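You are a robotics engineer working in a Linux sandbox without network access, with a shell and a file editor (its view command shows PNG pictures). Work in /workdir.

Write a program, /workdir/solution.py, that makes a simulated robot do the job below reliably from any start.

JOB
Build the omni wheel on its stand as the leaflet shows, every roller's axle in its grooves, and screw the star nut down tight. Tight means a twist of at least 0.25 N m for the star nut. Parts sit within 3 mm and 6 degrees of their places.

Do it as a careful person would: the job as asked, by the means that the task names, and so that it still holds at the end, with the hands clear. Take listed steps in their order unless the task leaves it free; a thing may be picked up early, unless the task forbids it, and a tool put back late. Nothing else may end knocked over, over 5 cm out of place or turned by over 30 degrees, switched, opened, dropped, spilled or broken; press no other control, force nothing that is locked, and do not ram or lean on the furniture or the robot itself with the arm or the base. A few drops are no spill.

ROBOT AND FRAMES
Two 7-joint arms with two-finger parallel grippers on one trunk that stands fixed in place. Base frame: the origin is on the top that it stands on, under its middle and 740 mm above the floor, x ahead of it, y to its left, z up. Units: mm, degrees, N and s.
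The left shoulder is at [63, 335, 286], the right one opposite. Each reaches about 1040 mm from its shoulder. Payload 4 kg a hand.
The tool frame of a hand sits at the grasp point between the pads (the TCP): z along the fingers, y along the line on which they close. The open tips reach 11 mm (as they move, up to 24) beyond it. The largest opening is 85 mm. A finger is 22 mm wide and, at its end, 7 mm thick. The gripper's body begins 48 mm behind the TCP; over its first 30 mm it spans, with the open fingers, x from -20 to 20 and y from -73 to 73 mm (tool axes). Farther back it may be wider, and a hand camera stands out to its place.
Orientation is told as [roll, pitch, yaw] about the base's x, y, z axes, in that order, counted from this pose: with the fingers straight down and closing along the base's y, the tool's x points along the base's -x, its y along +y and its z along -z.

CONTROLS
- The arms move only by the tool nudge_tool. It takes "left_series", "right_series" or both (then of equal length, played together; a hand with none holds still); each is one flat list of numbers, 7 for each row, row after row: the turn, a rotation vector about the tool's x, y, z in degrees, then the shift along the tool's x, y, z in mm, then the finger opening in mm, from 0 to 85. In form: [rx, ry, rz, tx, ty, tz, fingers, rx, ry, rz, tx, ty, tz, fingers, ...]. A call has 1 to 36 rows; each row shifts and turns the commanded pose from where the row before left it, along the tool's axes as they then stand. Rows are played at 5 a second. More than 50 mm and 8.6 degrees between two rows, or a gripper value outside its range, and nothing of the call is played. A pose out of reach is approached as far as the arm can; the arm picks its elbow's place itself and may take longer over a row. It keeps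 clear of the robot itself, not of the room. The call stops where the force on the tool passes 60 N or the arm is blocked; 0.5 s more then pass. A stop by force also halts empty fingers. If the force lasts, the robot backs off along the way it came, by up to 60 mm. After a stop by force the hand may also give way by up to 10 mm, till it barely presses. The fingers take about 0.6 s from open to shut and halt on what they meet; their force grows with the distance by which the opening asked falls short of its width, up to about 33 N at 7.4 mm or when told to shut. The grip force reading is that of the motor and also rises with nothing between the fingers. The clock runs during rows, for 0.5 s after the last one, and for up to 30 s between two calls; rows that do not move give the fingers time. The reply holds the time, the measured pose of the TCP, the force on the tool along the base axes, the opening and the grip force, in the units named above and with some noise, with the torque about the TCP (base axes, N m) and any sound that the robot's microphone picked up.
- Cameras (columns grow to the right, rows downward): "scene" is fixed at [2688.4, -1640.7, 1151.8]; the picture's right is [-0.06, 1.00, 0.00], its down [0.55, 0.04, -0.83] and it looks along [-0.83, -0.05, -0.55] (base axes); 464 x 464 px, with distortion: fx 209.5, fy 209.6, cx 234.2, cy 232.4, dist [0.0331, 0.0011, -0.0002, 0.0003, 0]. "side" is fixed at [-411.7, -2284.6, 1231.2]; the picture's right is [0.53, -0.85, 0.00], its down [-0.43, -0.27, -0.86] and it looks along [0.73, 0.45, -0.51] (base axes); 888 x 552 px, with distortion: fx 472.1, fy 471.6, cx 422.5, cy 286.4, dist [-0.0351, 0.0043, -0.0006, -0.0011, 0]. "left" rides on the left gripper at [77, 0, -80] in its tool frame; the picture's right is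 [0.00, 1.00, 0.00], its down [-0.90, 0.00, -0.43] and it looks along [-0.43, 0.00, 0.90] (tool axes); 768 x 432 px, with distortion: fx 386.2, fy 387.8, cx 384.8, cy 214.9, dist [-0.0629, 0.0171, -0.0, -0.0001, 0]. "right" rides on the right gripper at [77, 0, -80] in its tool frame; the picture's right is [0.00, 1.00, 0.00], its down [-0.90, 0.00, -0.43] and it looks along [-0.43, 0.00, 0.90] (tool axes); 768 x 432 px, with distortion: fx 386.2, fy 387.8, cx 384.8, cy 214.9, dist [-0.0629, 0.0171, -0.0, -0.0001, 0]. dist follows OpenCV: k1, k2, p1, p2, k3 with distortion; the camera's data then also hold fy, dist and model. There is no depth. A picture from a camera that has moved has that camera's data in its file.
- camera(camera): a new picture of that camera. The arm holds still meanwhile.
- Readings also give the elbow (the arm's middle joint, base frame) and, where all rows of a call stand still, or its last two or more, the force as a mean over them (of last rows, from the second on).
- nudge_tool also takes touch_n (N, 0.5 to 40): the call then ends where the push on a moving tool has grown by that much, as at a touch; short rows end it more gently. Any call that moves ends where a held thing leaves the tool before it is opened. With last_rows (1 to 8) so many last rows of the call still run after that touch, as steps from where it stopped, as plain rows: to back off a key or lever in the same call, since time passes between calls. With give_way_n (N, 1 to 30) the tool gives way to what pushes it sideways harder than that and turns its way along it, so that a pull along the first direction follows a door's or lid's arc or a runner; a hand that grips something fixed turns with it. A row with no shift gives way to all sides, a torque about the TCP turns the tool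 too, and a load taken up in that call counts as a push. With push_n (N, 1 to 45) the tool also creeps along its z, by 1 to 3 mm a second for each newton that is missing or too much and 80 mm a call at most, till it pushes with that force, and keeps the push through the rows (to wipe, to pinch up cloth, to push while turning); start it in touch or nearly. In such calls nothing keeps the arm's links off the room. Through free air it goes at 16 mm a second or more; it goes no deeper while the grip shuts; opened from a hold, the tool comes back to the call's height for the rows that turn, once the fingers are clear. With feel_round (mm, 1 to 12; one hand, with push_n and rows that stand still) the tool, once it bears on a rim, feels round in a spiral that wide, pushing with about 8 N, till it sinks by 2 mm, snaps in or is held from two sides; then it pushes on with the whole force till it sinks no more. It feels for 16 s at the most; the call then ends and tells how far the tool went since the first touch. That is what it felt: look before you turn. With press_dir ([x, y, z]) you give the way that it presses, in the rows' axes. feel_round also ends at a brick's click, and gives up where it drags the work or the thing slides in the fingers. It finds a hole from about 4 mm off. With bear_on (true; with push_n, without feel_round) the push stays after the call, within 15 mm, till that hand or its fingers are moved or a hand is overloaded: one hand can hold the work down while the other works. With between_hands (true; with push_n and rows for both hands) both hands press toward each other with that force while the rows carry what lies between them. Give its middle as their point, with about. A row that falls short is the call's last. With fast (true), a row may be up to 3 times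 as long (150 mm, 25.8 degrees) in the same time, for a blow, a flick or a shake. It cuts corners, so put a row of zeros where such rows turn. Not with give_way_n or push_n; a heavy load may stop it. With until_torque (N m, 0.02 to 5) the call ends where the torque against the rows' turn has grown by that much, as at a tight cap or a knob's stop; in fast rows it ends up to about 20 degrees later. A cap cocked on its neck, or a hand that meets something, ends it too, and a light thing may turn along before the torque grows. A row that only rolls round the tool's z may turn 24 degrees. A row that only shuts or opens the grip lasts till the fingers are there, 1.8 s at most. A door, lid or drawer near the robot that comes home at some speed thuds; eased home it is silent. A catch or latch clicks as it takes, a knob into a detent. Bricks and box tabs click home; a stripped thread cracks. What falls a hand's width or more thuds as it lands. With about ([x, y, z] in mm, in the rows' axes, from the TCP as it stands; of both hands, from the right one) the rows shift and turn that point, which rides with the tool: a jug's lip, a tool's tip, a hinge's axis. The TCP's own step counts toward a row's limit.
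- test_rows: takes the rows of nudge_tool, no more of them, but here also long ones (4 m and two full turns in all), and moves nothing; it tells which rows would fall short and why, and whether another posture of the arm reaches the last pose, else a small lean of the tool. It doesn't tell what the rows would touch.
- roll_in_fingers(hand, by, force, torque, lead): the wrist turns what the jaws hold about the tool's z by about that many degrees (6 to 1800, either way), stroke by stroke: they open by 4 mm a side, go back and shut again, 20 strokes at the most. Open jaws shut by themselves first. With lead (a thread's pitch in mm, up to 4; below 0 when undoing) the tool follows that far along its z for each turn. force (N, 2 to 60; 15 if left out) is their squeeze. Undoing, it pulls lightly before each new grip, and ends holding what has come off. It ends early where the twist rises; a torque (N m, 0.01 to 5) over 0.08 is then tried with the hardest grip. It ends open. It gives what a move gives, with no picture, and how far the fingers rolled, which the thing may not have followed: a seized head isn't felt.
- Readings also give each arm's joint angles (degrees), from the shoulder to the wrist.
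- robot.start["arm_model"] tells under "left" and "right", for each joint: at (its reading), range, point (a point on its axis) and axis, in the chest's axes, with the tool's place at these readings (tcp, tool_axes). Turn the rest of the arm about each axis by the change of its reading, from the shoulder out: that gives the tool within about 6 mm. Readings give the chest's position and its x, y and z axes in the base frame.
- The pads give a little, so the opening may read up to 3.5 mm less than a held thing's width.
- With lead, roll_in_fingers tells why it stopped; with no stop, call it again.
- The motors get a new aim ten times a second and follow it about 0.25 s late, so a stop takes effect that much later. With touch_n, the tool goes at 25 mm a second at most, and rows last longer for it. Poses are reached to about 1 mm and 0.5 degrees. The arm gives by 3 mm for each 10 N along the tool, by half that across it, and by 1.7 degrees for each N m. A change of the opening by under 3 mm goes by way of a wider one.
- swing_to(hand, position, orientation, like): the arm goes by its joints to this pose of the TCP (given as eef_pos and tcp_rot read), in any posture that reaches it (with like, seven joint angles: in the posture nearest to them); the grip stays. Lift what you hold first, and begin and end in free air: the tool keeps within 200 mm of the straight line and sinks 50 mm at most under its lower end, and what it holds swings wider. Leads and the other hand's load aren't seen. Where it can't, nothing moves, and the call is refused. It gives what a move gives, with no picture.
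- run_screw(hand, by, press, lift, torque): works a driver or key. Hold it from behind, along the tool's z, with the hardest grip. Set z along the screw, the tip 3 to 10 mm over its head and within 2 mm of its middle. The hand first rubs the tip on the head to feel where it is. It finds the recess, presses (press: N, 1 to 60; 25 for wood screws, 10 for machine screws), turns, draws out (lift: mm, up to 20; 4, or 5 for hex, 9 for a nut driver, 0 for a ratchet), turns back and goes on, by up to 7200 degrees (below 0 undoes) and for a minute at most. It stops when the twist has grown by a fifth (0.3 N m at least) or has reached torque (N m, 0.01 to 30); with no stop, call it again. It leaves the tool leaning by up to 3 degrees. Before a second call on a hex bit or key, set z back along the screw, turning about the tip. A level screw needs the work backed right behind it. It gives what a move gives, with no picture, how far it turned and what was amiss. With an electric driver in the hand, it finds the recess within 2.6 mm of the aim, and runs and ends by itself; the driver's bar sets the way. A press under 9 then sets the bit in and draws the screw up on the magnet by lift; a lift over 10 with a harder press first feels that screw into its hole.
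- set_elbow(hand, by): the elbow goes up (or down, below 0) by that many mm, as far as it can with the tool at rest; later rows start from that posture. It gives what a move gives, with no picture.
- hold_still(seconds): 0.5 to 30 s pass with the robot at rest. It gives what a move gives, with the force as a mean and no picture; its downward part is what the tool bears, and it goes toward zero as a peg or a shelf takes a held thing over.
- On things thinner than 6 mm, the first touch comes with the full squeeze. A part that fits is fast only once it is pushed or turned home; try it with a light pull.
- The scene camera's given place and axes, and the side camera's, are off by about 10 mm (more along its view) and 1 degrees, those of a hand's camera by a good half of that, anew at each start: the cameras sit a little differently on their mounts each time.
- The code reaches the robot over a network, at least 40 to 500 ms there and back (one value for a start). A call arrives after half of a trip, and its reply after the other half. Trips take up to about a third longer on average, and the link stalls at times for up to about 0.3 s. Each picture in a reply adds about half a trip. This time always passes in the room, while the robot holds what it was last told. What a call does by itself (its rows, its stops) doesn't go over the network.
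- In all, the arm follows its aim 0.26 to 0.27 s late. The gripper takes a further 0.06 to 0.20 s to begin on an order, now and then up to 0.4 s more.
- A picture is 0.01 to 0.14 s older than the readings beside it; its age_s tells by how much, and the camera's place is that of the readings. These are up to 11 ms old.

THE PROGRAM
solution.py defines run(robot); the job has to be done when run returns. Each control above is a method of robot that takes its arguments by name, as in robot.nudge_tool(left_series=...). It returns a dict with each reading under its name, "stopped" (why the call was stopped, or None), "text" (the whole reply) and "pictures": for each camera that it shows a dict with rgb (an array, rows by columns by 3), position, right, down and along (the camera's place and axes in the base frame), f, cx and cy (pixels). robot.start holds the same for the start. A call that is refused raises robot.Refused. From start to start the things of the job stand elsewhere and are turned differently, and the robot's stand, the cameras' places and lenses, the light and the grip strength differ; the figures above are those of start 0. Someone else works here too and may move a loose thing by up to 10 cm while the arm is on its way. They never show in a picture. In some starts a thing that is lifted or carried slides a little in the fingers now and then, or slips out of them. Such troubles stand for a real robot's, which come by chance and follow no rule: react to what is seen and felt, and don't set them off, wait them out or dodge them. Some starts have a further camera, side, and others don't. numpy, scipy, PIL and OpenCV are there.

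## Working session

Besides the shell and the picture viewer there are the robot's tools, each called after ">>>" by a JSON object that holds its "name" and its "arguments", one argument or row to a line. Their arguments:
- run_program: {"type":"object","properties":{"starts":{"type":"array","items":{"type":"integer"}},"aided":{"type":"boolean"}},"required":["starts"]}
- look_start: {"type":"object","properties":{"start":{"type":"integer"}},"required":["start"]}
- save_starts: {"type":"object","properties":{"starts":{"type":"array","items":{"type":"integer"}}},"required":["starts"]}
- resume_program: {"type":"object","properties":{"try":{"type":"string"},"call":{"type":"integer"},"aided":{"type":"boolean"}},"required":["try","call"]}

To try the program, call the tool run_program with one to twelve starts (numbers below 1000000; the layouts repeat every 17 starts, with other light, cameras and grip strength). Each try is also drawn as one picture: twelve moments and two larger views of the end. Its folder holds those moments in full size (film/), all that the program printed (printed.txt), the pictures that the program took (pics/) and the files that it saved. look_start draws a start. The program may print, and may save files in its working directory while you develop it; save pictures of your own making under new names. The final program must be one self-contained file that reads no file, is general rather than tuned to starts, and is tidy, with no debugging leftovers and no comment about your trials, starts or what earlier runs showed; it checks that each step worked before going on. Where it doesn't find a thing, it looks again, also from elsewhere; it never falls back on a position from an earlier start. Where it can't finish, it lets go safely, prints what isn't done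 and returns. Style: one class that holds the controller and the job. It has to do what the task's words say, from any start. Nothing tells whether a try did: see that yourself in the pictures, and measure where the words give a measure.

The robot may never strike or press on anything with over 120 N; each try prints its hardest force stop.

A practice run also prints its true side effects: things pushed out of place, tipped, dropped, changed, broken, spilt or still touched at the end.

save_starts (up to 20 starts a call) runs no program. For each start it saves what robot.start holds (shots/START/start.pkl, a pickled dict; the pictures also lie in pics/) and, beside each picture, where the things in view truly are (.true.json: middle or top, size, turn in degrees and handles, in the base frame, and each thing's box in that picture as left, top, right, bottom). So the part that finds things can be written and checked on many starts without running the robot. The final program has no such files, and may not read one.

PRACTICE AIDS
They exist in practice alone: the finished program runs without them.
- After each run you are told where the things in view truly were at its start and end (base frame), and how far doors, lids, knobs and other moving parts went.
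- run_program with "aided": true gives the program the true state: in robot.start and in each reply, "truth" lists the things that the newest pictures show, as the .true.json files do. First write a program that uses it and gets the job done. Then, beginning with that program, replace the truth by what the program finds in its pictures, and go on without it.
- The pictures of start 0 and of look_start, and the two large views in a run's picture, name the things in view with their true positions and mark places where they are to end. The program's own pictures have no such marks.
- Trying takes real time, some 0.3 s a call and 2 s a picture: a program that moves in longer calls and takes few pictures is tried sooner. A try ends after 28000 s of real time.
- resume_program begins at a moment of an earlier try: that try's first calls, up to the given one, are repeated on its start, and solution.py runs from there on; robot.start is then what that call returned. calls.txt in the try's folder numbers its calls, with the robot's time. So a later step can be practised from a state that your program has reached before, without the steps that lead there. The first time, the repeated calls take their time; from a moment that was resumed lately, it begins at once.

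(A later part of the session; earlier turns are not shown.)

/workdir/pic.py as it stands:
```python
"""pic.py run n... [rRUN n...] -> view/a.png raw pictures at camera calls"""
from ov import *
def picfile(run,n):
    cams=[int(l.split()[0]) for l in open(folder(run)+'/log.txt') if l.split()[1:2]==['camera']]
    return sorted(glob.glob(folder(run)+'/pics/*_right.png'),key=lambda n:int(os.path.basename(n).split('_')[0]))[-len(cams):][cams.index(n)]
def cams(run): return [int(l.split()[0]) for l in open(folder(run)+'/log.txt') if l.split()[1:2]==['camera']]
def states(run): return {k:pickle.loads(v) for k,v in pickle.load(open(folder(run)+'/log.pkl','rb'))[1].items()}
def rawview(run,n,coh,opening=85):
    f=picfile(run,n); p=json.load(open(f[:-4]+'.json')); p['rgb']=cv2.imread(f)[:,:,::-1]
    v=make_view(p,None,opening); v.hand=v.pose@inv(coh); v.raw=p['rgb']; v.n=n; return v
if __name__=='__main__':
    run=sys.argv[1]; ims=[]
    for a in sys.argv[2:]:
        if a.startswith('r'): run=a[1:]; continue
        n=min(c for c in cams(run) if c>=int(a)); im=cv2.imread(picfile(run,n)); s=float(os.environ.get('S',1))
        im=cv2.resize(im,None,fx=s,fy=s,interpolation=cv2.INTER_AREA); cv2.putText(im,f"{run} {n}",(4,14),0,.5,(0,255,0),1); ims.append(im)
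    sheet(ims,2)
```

```bash
cd /workdir && cat src/a_vision.py
```

```text
"""Builds the omni wheel on its stand with the right arm and its hand camera.

Parts are located by fitting their edges to pictures. Poses are 4 x 4 matrices in the base
frame; lengths are in mm and angles in degrees.
"""
from contextlib import suppress
from types import SimpleNamespace as Record

import cv2
import numpy as np

UP = np.array([0.0, 0.0, 1.0])


# ---------------------------------------------------------------- geometry

def rot(vector):
    return cv2.Rodrigues(np.radians(np.asarray(vector, float)))[0]


def rot_vector(matrix):
    return np.degrees(cv2.Rodrigues(np.ascontiguousarray(matrix[:3, :3]))[0].ravel())


def frame(position=(0, 0, 0), rotation=np.eye(3)):
    pose = np.eye(4)
    pose[:3, :3], pose[:3, 3] = rotation, position
    return pose


def turned(x=0.0, y=0.0, z=0.0):
    return frame(rotation=rot([x, y, z]))


def nudged(step):
    return frame(step[:3], rot(step[3:6]))


def raised(pose, height):
    return frame(UP * height) @ pose


def at_height(pose, z):
    return raised(pose, z - pose[2, 3])


def inv(pose):
    return frame(-pose[:3, :3].T @ pose[:3, 3], pose[:3, :3].T)


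def put(pose, points):
    return points @ pose[:3, :3].T + pose[:3, 3]


def norm(vectors):
    return np.linalg.norm(vectors, axis=-1)


def unit(vectors):
    return vectors / (norm(vectors)[..., None] + 1e-12)


def wrap(angle, period=360.0):
    return (angle + period / 2) % period - period / 2


def heading(vector):
    return np.degrees(np.arctan2(vector[1], vector[0]))


def angle_between(a, b):
    return np.degrees(np.arccos(np.clip(unit(a) @ unit(b), -1, 1)))


def tilt(pose):
    return angle_between(pose[:3, 2], UP)


def gap(a, b):
    """Distance and angle between two poses."""
    return norm(a[:3, 3] - b[:3, 3]), norm(rot_vector(inv(a) @ b))


def levelled(pose):
    return frame(pose[:3, 3], rot([0, 0, heading(pose[:3, 1]) - 90]))


# ---------------------------------------------------------------- shapes of the parts

def ring(radius, count=72):
    angles = np.linspace(0, 2 * np.pi, count, endpoint=False)
    return np.c_[np.cos(angles), np.sin(angles)] * np.reshape(radius, (-1, 1))


def square(half):
    return np.array([[1, 1], [-1, 1], [-1, -1], [1, -1]]) * float(half)


def plate_outline(turn, grooves):
    """Four roller pockets, the first facing `turn`, with or without the axle grooves."""
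    side = [(29.2, 11.7), (32.6, 23.35)]
    if grooves:
        side += [(42.0, 23.35), (42.0, 32.0), (50.35, 32.0), (50.35, 23.35)]
    side = np.array(side)
    arc = np.radians(np.linspace(22.5, 67.5, 13))
    quarter = np.vstack([side[::-1] * [1, -1], [[28.1, 0]], side,
                         np.c_[np.cos(arc), np.sin(arc)] * 60.95])
    return np.vstack([quarter @ rot([0, 0, turn + 90 * k])[:2, :2].T for k in range(4)])


def prism_edges(outline, low, high, faces=("top", "bottom", "walls"), spacing=2.5):
    """Edge samples as rows of point, tangent, two face normals and a flag for smooth edges."""
    sides = np.roll(outline, -1, axis=0) - outline
    along = np.c_[unit(sides), np.zeros(len(sides))]
    out = np.cross(along, UP)
    rows = []

    def shares(length):
        count = max(1, round(length / spacing))
        return (np.arange(count) + 0.5) / count

    for i, corner in enumerate(outline):
        for face, z, normal in (("top", high, UP), ("bottom", low, -UP)):
            if face in faces:
                rows += [[*(corner + s * sides[i]), z, *along[i], *out[i], *normal, 0]
                         for s in shares(norm(sides[i]))]
        if "walls" in faces and np.cross(along[i - 1], along[i])[2] > 1e-6:
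            smooth = along[i - 1] @ along[i] > 0.85
            rows += [[*corner, low + s * (high - low), *UP, *out[i - 1], *out[i], smooth]
                     for s in shares(high - low)]
    return np.array(rows, float).reshape(-1, 13)


def layered(layers):
    """Tells which points lie in a stack of layers, each (low, high, outline, holes...)."""
    cell = 0.25
    half = max(abs(layer[2]).max() for layer in layers) + 1
    size = int(2 * half / cell) + 2
    levels = sorted({z for layer in layers for z in layer[:2]})
    filled = np.zeros((len(levels) + 1, size, size), bool)
    for low, high, *outlines in layers:
        polygons = [np.round((o + half) / cell * 16).astype(np.int32) for o in outlines]
        mask = cv2.fillPoly(np.zeros((size, size), np.uint8), polygons, 1, shift=4)
        filled[levels.index(low) + 1:levels.index(high) + 1] |= mask > 0

    def inside(points):
        ij = np.clip(np.round((points[..., :2] + half) / cell).astype(int), 0, size - 1)
        return filled[np.searchsorted(levels, points[..., 2]), ij[..., 1], ij[..., 0]]
    return inside


def shape(name, edges, inside, outline, level, **more):
    """A part's edges and volume; `outline` is what it looks like from above, at `level`."""
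    edges = np.vstack(edges)
    return Record(name=name, points=edges[:, :3], tangents=edges[:, 3:6], face_a=edges[:, 6:9],
                  face_b=edges[:, 9:12], smooth=edges[:, 12] > 0, inside=inside, level=level,
                  outline=prism_edges(outline, 0, 0, ("top",), 1.0), **more)


def plate_shape(name, colour, height, decks):
    """A plate made of decks (low, high, outline, grooved outline or None) round the square hole."""
    hole = square(6.3)[::-1]
    edges, layers = [prism_edges(hole, 0, height, ("top",))], []
    for low, high, outline, grooved in decks:
        if grooved is None:
            edges.append(prism_edges(outline, low, high))
            layers.append((low, high, outline, hole))
        else:
            edges += [prism_edges(grooved, low, high, ("top",)),
                      prism_edges(outline, low, high, ("bottom", "walls"))]
            layers += [(low, high - 7, outline, hole), (high - 7, high, grooved, hole)]
    _, level, outline, grooved = [deck for deck in decks if abs(deck[2]).max() > 50][-1]
    return shape(name, edges, layered(layers), outline if grooved is None else grooved, level,
                 colour=colour, period=90, core=24, radius=61, height=height)


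def stand_shape():
    layers = [(0, 14, square(69.9)), (14, 35.6, ring(15.6)), (35.6, 41.1, ring(24.95)),
              (41.1, 116.2, square(6)), (116.2, 137.5, ring(3.6, 24))]
    faces = [("top", "walls"), ("walls",), ("top", "bottom", "walls"), ("walls",), ("top", "walls")]
    edges = [prism_edges(outline, low, high, f) for (low, high, outline), f in zip(layers, faces)]
    return shape("stand", edges, layered(layers), square(70), 14,
                 colour="grey", period=90, core=60, radius=99, height=14)


def nut_shape():
    angles = np.linspace(0, 2 * np.pi, 96, endpoint=False)
    star, hole = ring(19.3 + 2.94 * np.cos(6 * angles), 96), ring(4.6, 24)[::-1]
    edges = [prism_edges(star, 6, 18.7), prism_edges(hole, 0, 18.7, ("top",))]
    return shape("star nut", edges, layered([(6, 18.7, star, hole)]), star, 17,
                 colour="black", period=60, core=14, radius=23, height=19)


def roller_shape():
    """A barrel on an axle along y, with its origin in the middle."""
    def girth(y):
        return np.where(abs(y) <= 21.7, 16.3 - 4.0 * (y / 21.7) ** 2, 3.0)

    def inside(points):
        return (abs(points[..., 1]) < 31) & (norm(points[..., ::2]) < girth(points[..., 1]))

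    def round_at(angles, y):
        return np.c_[np.cos(angles), np.full(len(angles), y), np.sin(angles)]

    angles, half_step = np.linspace(0, 2 * np.pi, 72, endpoint=False), np.pi / 72
    stub = np.linspace(23.5, 29.5, 5)
    edges = []
    for y in np.r_[np.linspace(-20, 20, 27), stub, -stub]:
        slope = (girth(y + 0.5) - girth(y - 0.5))
        edges.append(np.c_[round_at(angles, y / girth(y)) * girth(y),
                           unit(round_at(angles, 0) * slope + [0, 1, 0]),
                           unit(round_at(angles - half_step, -slope)),
                           unit(round_at(angles + half_step, -slope)), np.ones(72)])
    for end in (-1, 1):
        edges.append(np.c_[round_at(angles, 0) * girth(21.7) + [0, 21.7 * end, 0],
                           round_at(angles + np.pi / 2, 0), unit(round_at(angles, 0.37 * end)),
                           np.tile([0, end, 0, 1], (72, 1))][::2])
    ys = np.linspace(-21.7, 21.7, 9)
    outline = np.vstack([np.c_[girth(ys), ys], np.c_[-girth(ys), -ys]])
    return shape("roller", edges, inside, outline, 0,
                 colour="black", period=180, core=12, radius=32, height=16)


STAND, NUT, ROLLER = stand_shape(), nut_shape(), roller_shape()
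BOTTOM = plate_shape("orange plate", "orange", 18,
                     [(0, 17.9, plate_outline(0, False), plate_outline(0, True))])
MIDDLE = plate_shape("white plate", "white", 36,
                     [(0, 14.45, plate_outline(0, False), None),
                      (14.45, 35.95, plate_outline(45, False), plate_outline(45, True))])
TOP = plate_shape("yellow plate", "yellow", 23.45,
                  [(0, 11.45, plate_outline(45, False), None), (11.45, 23.45, ring(18.95), None)])


def finger_reach(opening):
    """How far the finger tips stand beyond the TCP; they swing forward as they close."""
    return np.sqrt(57.5 ** 2 - (opening / 2 - 5.7) ** 2) - 33.2


def finger_boxes(opening):
    """Both fingers with their links, as (low corner, high corner) in the tool frame."""
    tip, half = finger_reach(opening), opening / 2
    boxes = [((-11, half, tip - 38), (11, half + 8, tip)),
             ((-11, half, tip - 38), (11, half + 14, tip - 18)),
             ((-19, half - 4, -80), (19, min(half + 34, 73), tip - 36))]
    boxes += [((low[0], -high[1], low[2]), (high[0], -low[1], high[2])) for low, high in boxes]
    return np.array(boxes, float)


# ---------------------------------------------------------------- pictures

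def make_view(picture, hand, opening):
    u, _, vt = np.linalg.svd(np.array([picture[k] for k in ("right", "down", "along")]).T)
    image = cv2.GaussianBlur(np.asarray(picture["rgb"], np.float32)[..., :3], (0, 0), 0.7)
    return Record(image=image, pose=frame(picture["position"], u @ vt), hand=hand, opening=opening,
                  focal=np.array([picture["f"], picture.get("fy", picture["f"])]),
                  centre=np.array([picture["cx"], picture["cy"]]),
                  lens=np.array(picture.get("dist", np.zeros(5)), float), field=None)


def project(view, points):
    """Pixels of points given in the camera's frame."""
    depth = np.maximum(points[..., 2], 1.0)
    x, y = np.clip(points[..., 0] / depth, -1.8, 1.8), np.clip(points[..., 1] / depth, -1.8, 1.8)
    k1, k2, p1, p2, k3 = view.lens
    r2 = x * x + y * y
    gain = 1 + r2 * (k1 + r2 * (k2 + r2 * k3))
    return np.stack([x * gain + 2 * p1 * x * y + p2 * (r2 + 2 * x * x),
                     y * gain + p1 * (r2 + 2 * y * y) + 2 * p2 * x * y], -1) * view.focal + view.centre


def in_sight(view, camera, points, margin):
    """Which points are inside the picture and not behind a finger grown by `margin`."""
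    pixels = project(view, put(inv(camera), points))
    clear = np.all((pixels > 5) & (pixels < np.array(view.image.shape[1::-1]) - 6), axis=-1)
    eye = (inv(view.hand) @ camera)[:3, 3]
    rays = put(inv(view.hand), points) - eye + 1e-9
    for low, high in finger_boxes(view.opening):
        a, b = (low - margin - eye) / rays, (high + margin - eye) / rays
        enter, leave = np.minimum(a, b).max(-1), np.maximum(a, b).min(-1)
        clear &= ~((enter < leave) & (enter < 1) & (leave > 0))
    return clear


def facing_edges(part, pose, camera):
    """Indices of the edge samples turned towards the camera, and all samples' lines of sight."""
    sight = unit((inv(pose) @ camera)[:3, 3] - part.points)
    a, b = (sight * part.face_a).sum(1), (sight * part.face_b).sum(1)
    return np.flatnonzero(np.where(part.smooth, a * b < 0, np.maximum(a, b) > 0.1)), sight


def visible_edges(part, pose, view, camera, others):
    """Indices of the edge samples that should show; `others` are (part, pose) that may hide them."""
    index, sight = facing_edges(part, pose, camera)
    index = index[in_sight(view, camera, put(pose, part.points[index]), 1.5)]
    start = part.points[index] + 0.5 * unit(part.face_a[index] + part.face_b[index])
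    steps = np.r_[np.arange(0.5, 12, 0.8), np.arange(12, 170, 2.5)]
    rays = start[:, None] + sight[index][:, None] * steps[:, None]
    hidden = part.inside(rays).any(1)
    for other, other_pose in others:
        hidden |= other.inside(put(inv(other_pose) @ pose, rays)).any(1)
    return index[~hidden]


def direction_field(image, contrast, blur):
    """Doubled-angle unit vectors across the edges of a picture; faint edges count for less."""
    dx = cv2.Sobel(image, cv2.CV_32F, 1, 0, scale=0.125)
    dy = cv2.Sobel(image, cv2.CV_32F, 0, 1, scale=0.125)
    xx, yy, xy = (dx * dx).sum(2), (dy * dy).sum(2), (dx * dy).sum(2)
    strength = xx + yy
    scale = strength + contrast ** 2 + 0.15 * cv2.dilate(strength, np.ones((5, 5), np.uint8))
    return cv2.GaussianBlur(np.dstack([(xx - yy) / scale, 2 * xy / scale]), (0, 0), blur)


def doubled(normals):
    return np.c_[normals[:, 0] ** 2 - normals[:, 1] ** 2, 2 * normals[:, 0] * normals[:, 1]]


def best_shift(view, pixels, normals, reach):
    """The shift in the picture that lays the most samples on edges of their direction."""
    if view.field is None:
        view.field = direction_field(view.image, 4.0, 1.5)
    span = np.arange(-reach, reach + 1, 2)
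    shifts = np.stack(np.meshgrid(span, span), -1).reshape(-1, 2)
    some = slice(None, None, len(pixels) // 300 + 1)
    at = np.clip(np.round(pixels[some][None] + shifts[:, None]).astype(int),
                 0, np.array(view.image.shape[1::-1]) - 1)
    score = (view.field[at[..., 1], at[..., 0]] * doubled(normals[some])).sum(2).mean(1)
    return shifts[np.argmax(score - 0.05 * norm(shifts) / reach)]


def match_edges(part, index, in_camera, view, reach, slack=0):
    """Looks across each sample for an edge within `reach` pixels, after a shift of up to `slack`."""
    points = part.points[index]
    pixels = project(view, put(in_camera, points))
    along = unit(project(view, put(in_camera, points + 0.1 * part.tangents[index])) - pixels)
    normals = along[:, ::-1] * [-1, 1]
    if slack:
        pixels = pixels + best_shift(view, pixels, normals, slack)
    offsets = np.arange(-reach - 1.5, reach + 1.51, 0.5)
    profile = 0
    for aside in (-1.5, 0, 1.5):
        at = (pixels + aside * along)[:, None] + offsets[:, None] * normals[:, None]
        profile = profile + cv2.remap(view.image, at.astype(np.float32), None, cv2.INTER_CUBIC,
                                      borderMode=cv2.BORDER_REPLICATE) / 3
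    slope = norm(profile[:, 4:] - profile[:, :-4]) / 2
    offsets, middle = offsets[3:-3], slope[:, 1:-1]
    peaks = (middle >= slope[:, :-2]) & (middle > slope[:, 2:]) & (middle > 2.0)
    score = peaks * np.sqrt(middle) / (1 + (offsets / (0.6 * reach)) ** 2)
    rows, best = np.arange(len(index)), score.argmax(1)
    before, peak, after = (slope[rows, best + k] for k in range(3))
    offset = offsets[best] + 0.25 * (before - after) / np.minimum(before - 2 * peak + after, -1e-6)
    found = score[rows, best] > 0
    return Record(points=points[found], normals=normals[found],
                  pixels=(pixels + offset[:, None] * normals)[found],
                  weights=np.minimum(peak[found] / 12, 1))


def fit(part, guess, spread, views, mount, others=(), slack=0, reach=8, mount_spread=None):
    """Fits a part's pose to the edges in the views, and with `mount_spread` the camera mount too.

    `spread` says how far the guess may be off along and about the part's axes. The result's
    support is the share of the expected edges that the worst view shows in their place; `shown`
    is the share of its edges that nothing hides in the last view.
    """
    free = 6 if mount_spread is None else 12
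    stiffness = 1 / np.r_[spread, np.ones(6) if mount_spread is None else mount_spread][:free] ** 2
    state = np.zeros(12)

    def placed(view, values):
        return inv(view.pose @ mount @ nudged(values[6:])) @ guess @ nudged(values)

    def misfit(view, edges, values):
        pixels = project(view, put(placed(view, values), edges.points))
        return ((pixels - edges.pixels) * edges.normals).sum(1)

    for width in np.round(np.geomspace(reach, 2.5, 7) * 2) / 2:
        matches = []
        for view in views:
            camera = view.pose @ mount @ nudged(state[6:])
            index = visible_edges(part, guess @ nudged(state), view, camera, others)
            if len(index) < 15:
                return Record(pose=guess, mount=mount, support=0.0, shown=0.0)
            edges = match_edges(part, index, placed(view, state), view, width, slack)
            matches.append((view, edges, len(index)))
        for round_ in range(3):
            matrix, vector = np.diag(stiffness), -stiffness * state[:free]
            for view, edges, count in matches:
                errors = misfit(view, edges, state)
                slopes = np.stack([misfit(view, edges, state + step) - errors
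                                   for step in np.eye(12)[:free] * 1e-3], 1) * 1e3
                soft = width / 4 + (slack if round_ == 0 else 0)
                weights = edges.weights / (1 + (errors / soft) ** 2) * min(1, 100 / count) * 8 / width
                matrix += slopes.T @ (slopes * weights[:, None])
                vector -= slopes.T @ (weights * errors)
            state[:free] += np.linalg.solve(matrix, vector)
        slack = 0
    support = min((abs(misfit(view, edges, state)) < 1.0).sum() / count
                  for view, edges, count in matches)
    pose = guess @ nudged(state)
    return Record(pose=pose, mount=mount @ nudged(state[6:]), support=support,
                  shown=len(index) / len(facing_edges(part, pose, camera)[0]))


def plan_image(view, camera, area, level, cell):
    """The picture as seen from straight above at one height, and which of its pixels count."""
    x, y = np.meshgrid(np.arange(*area[0], cell), np.arange(*area[1], cell))
    points = np.dstack([x, y, np.full(x.shape, level)]).astype(float)
    blur = 0.4 * cell * view.focal[0] / max(camera[2, 3] - level, 60)
    pixels = project(view, put(inv(camera), points)).astype(np.float32)
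    image = cv2.remap(cv2.GaussianBlur(view.image, (0, 0), blur), pixels, None, cv2.INTER_LINEAR,
                      borderMode=cv2.BORDER_REPLICATE)
    seen = in_sight(view, camera, points[::4, ::4], 2.0).repeat(4, 0).repeat(4, 1)
    return image, seen[:x.shape[0], :x.shape[1]], points


def bench_colour(view, area):
    """The bench top's colour, taken from the brighter half of a wide view."""
    image, seen, _ = plan_image(view, view.pose, area, 0, 4)
    pixels = image[seen] + 1
    return np.median(pixels[pixels.min(1) >= np.median(pixels.min(1))], axis=0)


def has_colour(image, colour, bench):
    """Pixels of a part's colour, judged against the colour of the grey bench top."""
    red, green, blue = np.moveaxis((image + 1) / bench, -1, 0)
    most, least = np.maximum(np.maximum(red, green), blue), np.minimum(np.minimum(red, green), blue)
    return {"orange": (red > 1.6 * green) & (red > 2 * blue),
            "yellow": (green > 1.6 * blue) & (red < 1.65 * green) & (red > green),
            "white": (least > 0.65) & (least > 0.75 * most),
            "grey": (most < 0.85) & (least > 0.7 * most),
            "black": (most < 0.65) & (blue < 1.35 * red + 0.02) & (red < 1.5 * blue + 0.02)}[colour]


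def colour_share(part, pose, view, camera, bench):
    """How much of the middle of a part at `pose` shows the part's colour."""
    flat = np.vstack([ring(part.core * share, 24) for share in (0.5, 0.7, 0.9)])
    points = put(pose, np.c_[flat, np.full(len(flat), part.level)])
    points = points[in_sight(view, camera, points, 1.0)]
    columns, rows = np.round(project(view, put(inv(camera), points))).astype(int).T
    return has_colour(view.image[rows, columns], part.colour, bench).sum() / max(len(points), 20)


def spot(part, view, camera, area, base, bench, count):
    """Likely poses, best first, of a part that lies about level with its origin at height `base`."""
    cell = 2 if part.radius > 40 else 1
    image, seen, points = plan_image(view, camera, area, base + part.level, cell)
    coloured = (has_colour(image, part.colour, bench) & seen).astype(np.float32)
    coloured = cv2.blur(coloured, (int(1.6 * part.core / cell),) * 2) > 0.55
    if not coloured.any():
        return []
    half = int(part.radius / cell) + 2
    crop = tuple(slice(max(i.min() - half, 0), i.max() + half) for i in np.nonzero(coloured))
    field = (direction_field(image, 3.0, 1.0) * seen[..., None])[crop]
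    best, best_turn = np.full(field.shape[:2], -1.0), np.zeros(field.shape[:2])
    for turn in np.arange(0, part.period, min(6, 240 / part.radius)):
        spin = rot([0, 0, turn])
        at = np.round(part.outline[:, :3] @ spin.T / cell).astype(int) + half
        kernel = np.zeros((2 * half + 1, 2 * half + 1, 2), np.float32)
        np.add.at(kernel, (at[:, 1], at[:, 0]), doubled(part.outline[:, 6:9] @ spin.T) / len(at))
        score = sum(cv2.filter2D(field[..., k], -1, kernel[..., k], borderType=cv2.BORDER_CONSTANT)
                    for k in range(2))
        best_turn[score > best] = turn
        best = np.maximum(best, score)
    best[~coloured[crop]] = -1
    poses = []
    while len(poses) < count and best.max() > 0.12:
        at = np.unravel_index(best.argmax(), best.shape)
        poses.append(frame([*points[crop][at][:2], base], rot([0, 0, best_turn[at]])))
        cv2.circle(best, (int(at[1]), int(at[0])), 2 * min(part.core, 20) // cell, -1, -1)
    return poses
```

```bash
cd /workdir && cat dev/tail.py dev/e4.py; cat sm.py; ls runs; cat st.py
```

```text
# ---- development tail
import pickle, time, traceback, base64, sys
np.set_printoptions(precision=1, suppress=True, linewidth=200)
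LOG = []; N = [0]; OUT = open('log.txt', 'w')
def say(*a): print(*a, file=OUT, flush=True)
def P(p): return f"{p[:3,3]} h{heading(p[:3,0]):.1f} t{min(tilt(p),180-tilt(p)):.1f}"
class Spy:
    def __init__(s, r): s.r = r; s.start = r.start; s.Refused = r.Refused
    def __getattr__(s, k):
        f = getattr(s.r, k)
        def g(**kw):
            try: r = f(**kw); N[0] += 1
            except s.Refused as e: say(f"!! Refused {k} {e} {kw if k == 'swing_to' else ''} (call {N[0]})"); raise
            if k != 'camera' and 'right_eef_pos' in r:
                ex = [l for l in r['text'].split('\n') if not l.startswith(('t:', 'left_', 'right_', 'chest', "right joints allow", "left joints allow"))]
                o = {a: b for a, b in kw.items() if 'series' not in a and k != 'swing_to'}
                n = len(kw.get('right_series', kw.get('left_series', []))) // 7
                say(f"  {N[0]} {k[:5]}{n} {o or ''} t{r['t']} {r['right_eef_pos']} {r['right_tcp_rot']} F{r['right_wrist_force']} M{r['right_moment']} w{r['right_grip_width']} q{np.round(r['right_joint angles']).astype(int).tolist()}", r['stopped'] or '', ex or '')
            else: say(f"  {N[0]} {k}", r['text'][:200] if k != 'camera' else '')
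            return r
        return g
_fit = fit
def fit(part, guess, spread, views, mount, others=(), *a, **k):
    r = _fit(part, guess, spread, views, mount, others, *a, **k)
    d = inv(guess) @ r.pose
    if r.support > .55 or a[:1] != (0,): say(f"    fit {part.name} {P(r.pose)} d{d[:3,3]}{rot_vector(d)} s{r.support:.2f}" + (f" mount {r.mount[:3,3]} {rot_vector(r.mount).round(2).tolist()}" if 'mount_spread' in k else ''))
    LOG.append(dict(n=views[-1].n, first=(views[0].n, views[0].hand, views[0].opening), part=part.name, guess=guess, pose=r.pose, mount=r.mount, support=r.support, hand=views[-1].hand, opening=views[-1].opening, spread=spread, others=[(o.name, p) for o, p in others], a=a))
    return r
_look = WheelBuilder.look
def look(self):
    v = _look(self); v.n = N[0]; return v
WheelBuilder.look = look
PARTS = {p.name: p for p in (STAND, BOTTOM, MIDDLE, TOP, NUT, ROLLER)}
def freeze(b):
    def f(i): return None if i is None else {**vars(i), 'part': i.part.name}
    return dict(mount=b.mount, bench=b.bench, stand=b.stand, held=f(b.held), loose=[f(i) for i in b.loose], built=[f(i) for i in b.built], opening=dict(b.opening), camera_on_hand=b.camera_on_hand, shoulder=b.shoulder, links=b.links, vacant=list(b.vacant))
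def thaw(robot, s):
    b = WheelBuilder.__new__(WheelBuilder); b.robot = robot; b.reading = robot.start
    def f(i): return None if i is None else Record(**{**i, 'part': PARTS[i['part']]})
    vars(b).update(s); b.held = f(s['held']); b.loose = [f(i) for i in s['loose']]; b.built = [f(i) for i in s['built']]
    return b
STATES = {}
def traced(name):
    f = getattr(WheelBuilder, name)
    def g(self, *a, **k):
        say(f"{name} {[getattr(x, 'name', None) or getattr(getattr(x, 'part', None), 'name', None) or (x if np.isscalar(x) else '') for x in a]} at call {N[0]}")
        STATES[N[0]] = pickle.dumps(freeze(self))
        try: r = f(self, *a, **k)
        except (Mishap, Unfinished) as e:
            if not hasattr(e, 'said'): e.said = say(f"!! {type(e).__name__} {e} (call {N[0]})")
            raise
        if isinstance(r, (bool, np.bool_)): say(f"{name} -> {r}")
        if name.startswith(('see_', 'touch_')) and r is None: say(f"!! {name} -> None (call {N[0]})")
        return r
    setattr(WheelBuilder, name, g)
for _n in dir(WheelBuilder):
    if _n.startswith(('add_', 'find_', 'survey', 'search', 'fetch', 'grasp', 'let_go', 'thread', 'lay_', 'touch_', 'tighten', 'free_', 'set_down', 'see_', 'follow_')): traced(_n)
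_run = run
def run(robot):
    t = time.time(); c = time.process_time()
    try:
        if STATE: N[0] = CALL; main(thaw(Spy(robot), pickle.loads(base64.b64decode(STATE))))
        elif main: main(WheelBuilder(Spy(robot)))
        else: _run(Spy(robot))
    except Exception: print(traceback.format_exc()[-1500:]); say(traceback.format_exc())
    pickle.dump((LOG, STATES), open('log.pkl', 'wb')); print('calls', N[0], 'real', round(time.time() - t), 'cpu', round(time.process_time() - c))
main = STATE = None
def main(b):
    pose=b.see_on_stand(NUT,at_height(b.stand,120),110,138); nut=Record(part=NUT,pose=pose)
    upright = levelled(frame([*b.stand[:2, 3], nut.pose[2, 3]], nut.pose[:3, :3]))
    grasp = min((upright @ grip_pose(NUT, azimuth, 0) for azimuth in GRIPS[NUT.name].azimuths), key=lambda pose: abs(b.posture(pose)[0][6]-60))
    b.opening['right']=58; b.travel(backed(grasp,40)); b.feel(grasp,5)
    def truth(full=False):
        r=b.robot.camera(camera='right'); t=r['truth']; t=t['things'] if isinstance(t,dict) else t
        if full: print([x for x in t if 'nut' in x['name']], [k for k in r['truth']] if isinstance(r['truth'],dict) else '')
        return [(x['name'][-5:],x['yaw']) for x in t if 'roller' not in x['name'] and 'wheel ' in x['name'] and 'omni' not in x['name'] or 'nut' in x['name']]
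    print(truth(True))
    for tq in (0.45,0.6,0.8,1.0,1.3,1.8,2.5):
        b.settle(frame([*b.stand[:2, 3], grasp[2, 3]], hand_axes(heading(b.hand()[:3, 0]), 0)), [0.5, 0.5, 1, 0.6, 0.6, 3])
        b.reading=b.robot.roll_in_fingers(hand="right", by=180, lead=PITCH, force=15, torque=tq)
        print(tq,[l for l in b.reading['text'].split('\n') if not l.startswith(('left_','right_','chest','right joints','left joints'))],truth())
    b.let_go(58)
"""compact summary of a run: notable lines only"""
import sys,glob,re,ast
for run in sys.argv[1:]:
  for f in sorted(glob.glob(f'runs/{run}*/log.txt')):
    out=[]; step=''; press=''; last=-9
    for l in open(f):
        if 'at call' in l: step=l.split(' at call')[0].replace("'",'').replace('[','').replace(']','').replace(' plate','')
        m=re.match(r'  (\d+) (\w+) (\{.*?\})? *t([\d.]+) (\[.*?\]) (\[.*?\]) F(\[.*?\]) M(\[.*?\]) w([\d.]+) q(\[.*?\])(.*)',l)
        if m:
            F=ast.literal_eval(m.group(7)); q=ast.literal_eval(m.group(10)); rest=m.group(11).strip()
            p=re.search(r'hardest press[^:]*: (\d+)',rest); press=p.group(1) if p else press
            rest=re.sub(r"'(hardest press|stops so far|the left upper)[^']*',? ?",'',rest).replace('[]','').strip()
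            rest=re.sub(r'stopped in row \d+ \(right hand\): |; the commanded.*','',rest)
            if 'changed by as much' in rest: rest='' if sum(x*x for x in F)<150 else 'touch'
            if sum(x*x for x in F)>150 or rest or abs(q[2])>30:
                n=int(m.group(1))
                if n-last>1 or rest: out.append(f"{n} {step[:18]} {m.group(2)} {m.group(5)} F{F} {q if abs(q[2])>30 else ''} {rest[:110]}".replace(', ',' '))
                last=n
        elif '-> False' in l or l.startswith('!!') or 'Error' in l or 'Unfinished' in l or 'Refused' in l: out.append(l.strip()[:150])
    print('==',f.split('/')[1],'press',press); print('\n'.join(out[:25]))
002_start0
003_start7
004_start0
005_start0
006_start0
007_start0
008_start0
009_start0
009_start7
010_start0
010_start3
010_start7
010_start9
011_start0
012_start0
013_start18
013_start19
013_start21
013_start22
013_start24
013_start25
013_start27
013_start30
014_start24
015_start34
015_start35
015_start37
015_start39
015_start40
015_start43
015_start44
015_start45
015_start46
015_start48
015_start49
015_start50
016_start49
017_start49
018_start49
import sys,glob,re,ast
from pic import *
np.set_printoptions(precision=1,suppress=True)
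for f in sorted(glob.glob(f'runs/{sys.argv[1]}*/log.txt')):
    lines=open(f).read().split('\n'); th=[]; to=[]; lay=[]
    idx=[i for i,l in enumerate(lines) if 'at call' in l]
    for a,b in zip(idx,idx[1:]+[len(lines)]):
        seg=lines[a+1:b]; calls=[re.search(r' t[\d.]+ (\[.*?\]) \[.*?\] F(\[.*?\])',l) for l in seg if 'nudge' in l]
        if not calls: continue
        z=[ast.literal_eval(m.group(1))[2] for m in calls]; F=max(norm(np.array(ast.literal_eval(m.group(2)))) for m in calls)
        if lines[a].startswith('thread_on'): th.append(f"{sum('camera' in l for l in seg)}x{'+fr' if any('feel_round' in l for l in seg) else ''} F{F:.0f}")
        if lines[a].startswith('touch_roller'): to.append(f"{z[-1]-(96.0 if z[-1]<115 else 132.0):.1f}")
        if lines[a].startswith('lay_roller'): lay.append(f"{len(calls)}/{F:.0f}")
    print(f.split('/')[1],'thread',th,'\n    touch',' '.join(to),'lay',' '.join(lay))
```

```bash
cd /workdir && cat runs/018_start49/printed.txt | cut -c1-700; grep -h "roll_" runs/015_start49/log.txt | cut -c1-600; ls dev; cat dev/off.py | head -40
```

```text
[{'name': 'star nut', 'centre': [510.0, -138.0, 129.0], 'size': [45.0, 40.0, 19.0], 'yaw': 178.0, 'tilt': 0, 'foot_top_z': [120.0, 139.0]}] 
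[('stand', 0.0), ('plate', 90.0), ('plate', 0.0), ('plate', 90.0), ('r nut', 178.0)]
0.45 ['t: 950.4', 'fingers rolled: 0.0', 'strokes: 2', 'stopped: the twist at the wrist rose to the torque asked for'] [('stand', 0.0), ('plate', 90.0), ('plate', 0.0), ('plate', 90.0), ('r nut', 176.0)]
0.6 ['t: 969.4', 'fingers rolled: 9.0', 'strokes: 2', 'stopped: the twist at the wrist rose to the torque asked for'] [('stand', 0.0), ('plate', 90.0), ('plate', 0.0), ('plate', 90.0), ('r nut', 167.0)]
0.8 ['t: 986.0', 'fingers rolled: 1.0', 'strokes: 2', 'stopped: the twist at the wrist rose to the torque asked for'] [('stand', 0.0), ('plate', 90.0), ('plate', 0.0), ('plate', 90.0), ('r nut', 167.0)]
1.0 ['t: 1004.3', 'fingers rolled: 180.0', 'strokes: 2'] [('stand', 0.0), ('plate', 90.0), ('plate', 0.0), ('plate', 90.0), ('r nut', 166.0)]
1.3 ['t: 1033.8', 'fingers rolled: 50.0', 'strokes: 3', 'stopped: it turns too hard, or the strokes slip, at about 1.23 N m'] [('stand', 0.0), ('plate', 90.0), ('plate', 0.0), ('plate', 90.0), ('r nut', 165.0)]
1.8 ['t: 1062.3', 'fingers rolled: 150.0', 'strokes: 4', 'stopped: it turns too hard, or the strokes slip, at about 1.19 N m'] [('stand', 0.0), ('plate', 90.0), ('plate', 0.0), ('plate', 90.0), ('r nut', 164.0)]
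2.5 ['t: 1091.4', 'fingers rolled: 150.0', 'strokes: 4', 'stopped: it turns too hard, or the strokes slip, at about 1.21 N m'] [('stand', 0.0), ('plate', 90.0), ('plate', 0.0), ('plate', 90.0), ('r nut', 164.0)]
calls 413 real 488 cpu 2
  367 roll_0 {'hand': 'right', 'by': 900, 'lead': 1.25, 'force': 15, 'torque': 0.45} t805.5 [510.0, -138.2, 150.5] [-0.1, 0.1, 89.6] F[-0.2, -0.2, -0.4] M[0.0, -0.01, -0.01] w60.0 q[42, 35, 31, 92, -20, 58, -96]  ['fingers rolled: 900.0', 'strokes: 6']
  369 roll_0 {'hand': 'right', 'by': 900, 'lead': 1.25, 'force': 15, 'torque': 0.45} t868.8 [510.1, -137.8, 148.5] [0.0, 0.0, 0.2] F[-0.5, -0.2, 0.3] M[0.01, -0.01, 0.0] w60.0 q[52, 40, 49, 93, -33, 63, -174]  ['fingers rolled: 810.0', 'strokes: 6']
  371 roll_0 {'hand': 'right', 'by': 900, 'lead': 1.25, 'force': 15, 'torque': 0.45} t909.2 [510.3, -138.1, 147.2] [0.3, -0.2, 121.4] F[0.1, -0.8, 0.6] M[0.01, 0.01, -0.05] w60.0 q[33, 34, 16, 92, -11, 56, -72] the twist at the wrist rose to the torque asked for ['fingers rolled: 294.0', 'strokes: 4', 'stopped: the twist at the wrist rose to the torque asked for']
  372 roll_0 {'hand': 'right', 'by': 900, 'lead': 1.25, 'force': 15, 'torque': 0.45} t921.2 [510.2, -138.1, 146.6] [0.2, -0.2, 117.1] F[0.4, 0.0, 0.2] M[-0.03, 0.01, 0.02] w60.0 q[34, 34, 17, 92, -12, 56, -76] the twist at the wrist rose to the torque asked for ['fingers rolled: 1.0', 'strokes: 2', 'stopped: the twist at the wrist rose to the torque asked for']
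b_robot_v1.py
b_robot_v2.py
ba.py
base.py
cam.py
e1.py
e2.py
e3.py
e4.py
kin.py
meas.pkl
meas2.pkl
measure.py
measure2.py
o1.py
o2.py
o3.py
o4.py
o5.py
o6.py
o7.py
o8.py
o9.py
off.py
t1.py
t2.py
t3.py
tail.py
truth.pkl
vis.py
import sys,time; sys.path.insert(0,'/workdir')
from pic import *
exec(open('/workdir/src/a_vision.py').read()+open('/workdir/src/b_robot.py').read())
PARTS={p.name:p for p in (STAND,BOTTOM,MIDDLE,TOP,NUT,ROLLER)}
np.set_printoptions(precision=1,suppress=True,linewidth=200)
TRUTH=pickle.load(open('/workdir/dev/truth.pkl','rb'))
def thaw(s):
    b=WheelBuilder.__new__(WheelBuilder)
    def f(i): return None if i is None else Record(**{**i,'part':PARTS[i['part']]})
    vars(b).update(s); b.held=f(s['held']); b.loose=[f(i) for i in s['loose']]; b.built=[f(i) for i in s['built']]
    return b
def entries(run,name): return [int(l.split('at call ')[1]) for l in open(folder(run)+'/log.txt') if l.startswith(name+' ') and 'at call' in l]
def truth_dist(run,item):
    T=TRUTH[int(run.split('start')[1])%17]; key={'roller':'roller','star nut':'nut'}.get(item.part.name,'plate')
    c=put(item.pose,UP*(0 if item.part is ROLLER else item.part.height/2))
    d=[c-np.array(t['centre']) for t in T if key in t['name']]
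    return min(d,key=lambda v:norm(v[:2]))
```

```bash
cd /workdir && sed -n 285,312p src/b_robot.py; for r in runs/015_*; do echo $r $(grep -c roll_ $r/log.txt) $(grep roll_ $r/log.txt | sed -E 's/.*q\[[^]]*\]//' | cut -c1-90 | tr '\n' '|'); done
```

```text
        if part is not ROLLER or len(views) > 1:
            if results[0] is None or (results[0].support < 0.8 and part is not ROLLER):
                pivot = frame(UP * part.level)
                leaning = [levelled(guess @ pivot) @ turned(x, y) @ inv(pivot)
                           for x, y in ring(500 / part.radius, 2 if part is ROLLER else 6)]
                results += [self.refit(part, pose, views, [*spread[:3], 5, 5, spread[5]], but, slack)
                            for pose in leaning]
        return max((result for result in results if self.is_plausible(part, result)),
                   key=lambda result: result.support + 0.05 * (result is results[0]), default=None)

    def note(self, part, view, area=WORK_AREA, floor=7):
        """Adds to the loose parts those of one kind that a view shows lying at about height `floor`."""
        base, count, spread = floor, 3, [5, 5, 8, 4, 4, 5]
        if part is ROLLER:
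            base, count, spread = floor + 19, 12, [5, 5, 1.5, 0.2, 0.2, 5]
        for guess in spot(part, view, view.pose @ self.mount, area, base, self.bench, count):
            result = self.recognise(part, guess, [view], spread)
            if result is None:
                continue
            worth = result.support + result.shown / 2 - gap(result.pose, view.pose)[0] / 1000
            rivals = [item for item in self.loose
                      if item.part.colour == part.colour and gap(item.pose, result.pose)[0] < 30]
            if all(worth > item.worth for item in rivals):
                self.forget(rivals)
                self.loose.append(Record(part=part, pose=result.pose, worth=worth))

    def forget(self, items):
        self.loose = [item for item in self.loose if all(item is not other for other in items)]
runs/015_start34 4 ['fingers rolled: 900.0', 'strokes: 6']| ['fingers rolled: 810.0', 'strokes: 6']| the twist at the wrist rose to the torque asked for ['fingers rolled: 295.0', 'strokes: 4| the twist at the wrist rose to the torque asked for ['fingers rolled: 1.0', 'strokes: 2',|
runs/015_start35 4 ['fingers rolled: 900.0', 'strokes: 6']| ['fingers rolled: 790.0', 'strokes: 5']| the twist at the wrist rose to the torque asked for ['fingers rolled: 295.0', 'strokes: 4| the twist at the wrist rose to the torque asked for ['fingers rolled: 0.0', 'strokes: 2',|
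runs/015_start37 4 ['fingers rolled: 900.0', 'strokes: 6']| ['fingers rolled: 830.0', 'strokes: 6']| the twist at the wrist rose to the torque asked for ['fingers rolled: 275.0', 'strokes: 4| the twist at the wrist rose to the torque asked for ['fingers rolled: 1.0', 'strokes: 2',|
runs/015_start39 4 ['fingers rolled: 900.0', 'strokes: 6']| ['fingers rolled: 810.0', 'strokes: 6']| the twist at the wrist rose to the torque asked for ['fingers rolled: 294.0', 'strokes: 4| the twist at the wrist rose to the torque asked for ['fingers rolled: 1.0', 'strokes: 2',|
runs/015_start40 4 ['fingers rolled: 900.0', 'strokes: 6']| ['fingers rolled: 790.0', 'strokes: 5']| the twist at the wrist rose to the torque asked for ['fingers rolled: 295.0', 'strokes: 4| the twist at the wrist rose to the torque asked for ['fingers rolled: 0.0', 'strokes: 2',|
runs/015_start43 0
runs/015_start44 4 ['fingers rolled: 900.0', 'strokes: 6']| ['fingers rolled: 800.0', 'strokes: 5']| the twist at the wrist rose to the torque asked for ['fingers rolled: 295.0', 'strokes: 4| the twist at the wrist rose to the torque asked for ['fingers rolled: 1.0', 'strokes: 2',|
runs/015_start45 4 ['fingers rolled: 900.0', 'strokes: 6']| ['fingers rolled: 830.0', 'strokes: 6']| the twist at the wrist rose to the torque asked for ['fingers rolled: 269.0', 'strokes: 4| the twist at the wrist rose to the torque asked for ['fingers rolled: 1.0', 'strokes: 2',|
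runs/015_start46 4 ['fingers rolled: 900.0', 'strokes: 6']| ['fingers rolled: 830.0', 'strokes: 6']| the twist at the wrist rose to the torque asked for ['fingers rolled: 269.0', 'strokes: 4| the twist at the wrist rose to the torque asked for ['fingers rolled: 1.0', 'strokes: 2',|
runs/015_start48 4 ['fingers rolled: 900.0', 'strokes: 6']| ['fingers rolled: 830.0', 'strokes: 6']| the twist at the wrist rose to the torque asked for ['fingers rolled: 269.0', 'strokes: 4| the twist at the wrist rose to the torque asked for ['fingers rolled: 1.0', 'strokes: 2',|
runs/015_start49 4 ['fingers rolled: 900.0', 'strokes: 6']| ['fingers rolled: 810.0', 'strokes: 6']| the twist at the wrist rose to the torque asked for ['fingers rolled: 294.0', 'strokes: 4| the twist at the wrist rose to the torque asked for ['fingers rolled: 1.0', 'strokes: 2',|
runs/015_start50 4 ['fingers rolled: 900.0', 'strokes: 6']| ['fingers rolled: 800.0', 'strokes: 5']| the twist at the wrist rose to the torque asked for ['fingers rolled: 295.0', 'strokes: 4| the twist at the wrist rose to the torque asked for ['fingers rolled: 1.0', 'strokes: 2',|
```

```bash
cd /workdir && grep -H -B3 "slipped" runs/*/log.txt | grep -v "fit " | sed -E 's/ M\[[^]]*\]//; s/ q\[[^]]*\]//' | cut -c1-230 | head -60
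```

```text
runs/013_start21/log.txt-lay_roller ['white plate', 315] at call 378
runs/013_start21/log.txt-  379 nudge2  t786.9 [210.0, -76.9, 224.6] [-0.3, 10.0, 88.3] F[-0.5, 0.4, -0.8] w61.8  
runs/013_start21/log.txt-  380 swing0  t790.8 [284.7, -54.2, 228.2] [-0.3, 7.3, 124.6] F[0.3, -0.1, 0.2] w0.0 stopped (right hand): the held thing left the tool; the commanded pose is now the measured one ['heard: thud', 'stopped 
runs/013_start21/log.txt:!! Mishap the roller slipped (call 380)
--
runs/013_start24/log.txt-  191 nudge3  t440.5 [511.0, -360.3, 225.3] [0.0, 29.8, -83.5] F[-0.8, -0.3, -1.4] w59.1  
runs/013_start24/log.txt-!! Refused swing_to it found no way there; nothing moved {'hand': 'right', 'position': [490.5254190112229, -78.01333148104413, 225.0], 'orientation': [0.06514322416586697, 29.821879576518356, 85.5912388898
runs/013_start24/log.txt-  192 nudge22  t444.1 [498.7, -205.8, 226.9] [0.5, 29.8, 7.5] F[-1.0, 2.1, 0.1] w0.0 stopped in row 14 (right hand): the held thing left the tool; the commanded pose is now the measured one ['heard: thud',
runs/013_start24/log.txt:!! Mishap the orange plate slipped (call 192)
--
runs/015_start34/log.txt-  191 nudge1 {'touch_n': 15} t405.6 [702.7, -120.7, 60.0] [-0.1, 10.2, 126.7] F[0.0, -0.5, -2.4] w58.2  
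runs/015_start34/log.txt-  192 nudge3  t406.8 [702.8, -120.7, 60.5] [-0.1, 10.2, 126.7] F[0.0, -0.3, -2.4] w58.2  
runs/015_start34/log.txt-  193 nudge6  t409.3 [693.6, -108.6, 159.1] [-0.1, 10.2, 126.7] F[0.0, -0.8, -0.3] w0.1 stopped in row 6 (right hand): the held thing left the tool; the commanded pose is now the measured one ['stopped in 
runs/015_start34/log.txt:!! Mishap the white plate slipped (call 193)
--
runs/015_start48/log.txt-thread_on ['', np.float64(41.8)] at call 46
runs/015_start48/log.txt-  47 nudge3  t141.5 [711.8, -313.1, 225.6] [0.1, 30.1, -96.6] F[0.4, -0.3, -1.3] w58.6  
runs/015_start48/log.txt-  48 swing0  t144.0 [520.6, -217.1, 224.6] [0.2, 29.8, -62.4] F[0.5, -0.7, 0.8] w0.1 stopped (right hand): the held thing left the tool; the commanded pose is now the measured one ['heard: thud', 'stopped 
runs/015_start48/log.txt:!! Mishap the orange plate slipped (call 48)
--
runs/015_start48/log.txt-lay_roller ['white plate', 45] at call 268
runs/015_start48/log.txt-  269 nudge2  t571.1 [207.3, -108.8, 225.7] [-0.7, 10.1, 89.2] F[0.5, 0.1, 0.2] w62.0  
runs/015_start48/log.txt-  270 swing0  t575.7 [283.5, -89.9, 229.4] [-0.5, 7.0, 134.8] F[-1.0, 0.4, -0.6] w0.1 stopped (right hand): the held thing left the tool; the commanded pose is now the measured one ['heard: thud', 'stopped
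runs/015_start48/log.txt:!! Mishap the roller slipped (call 270)
```

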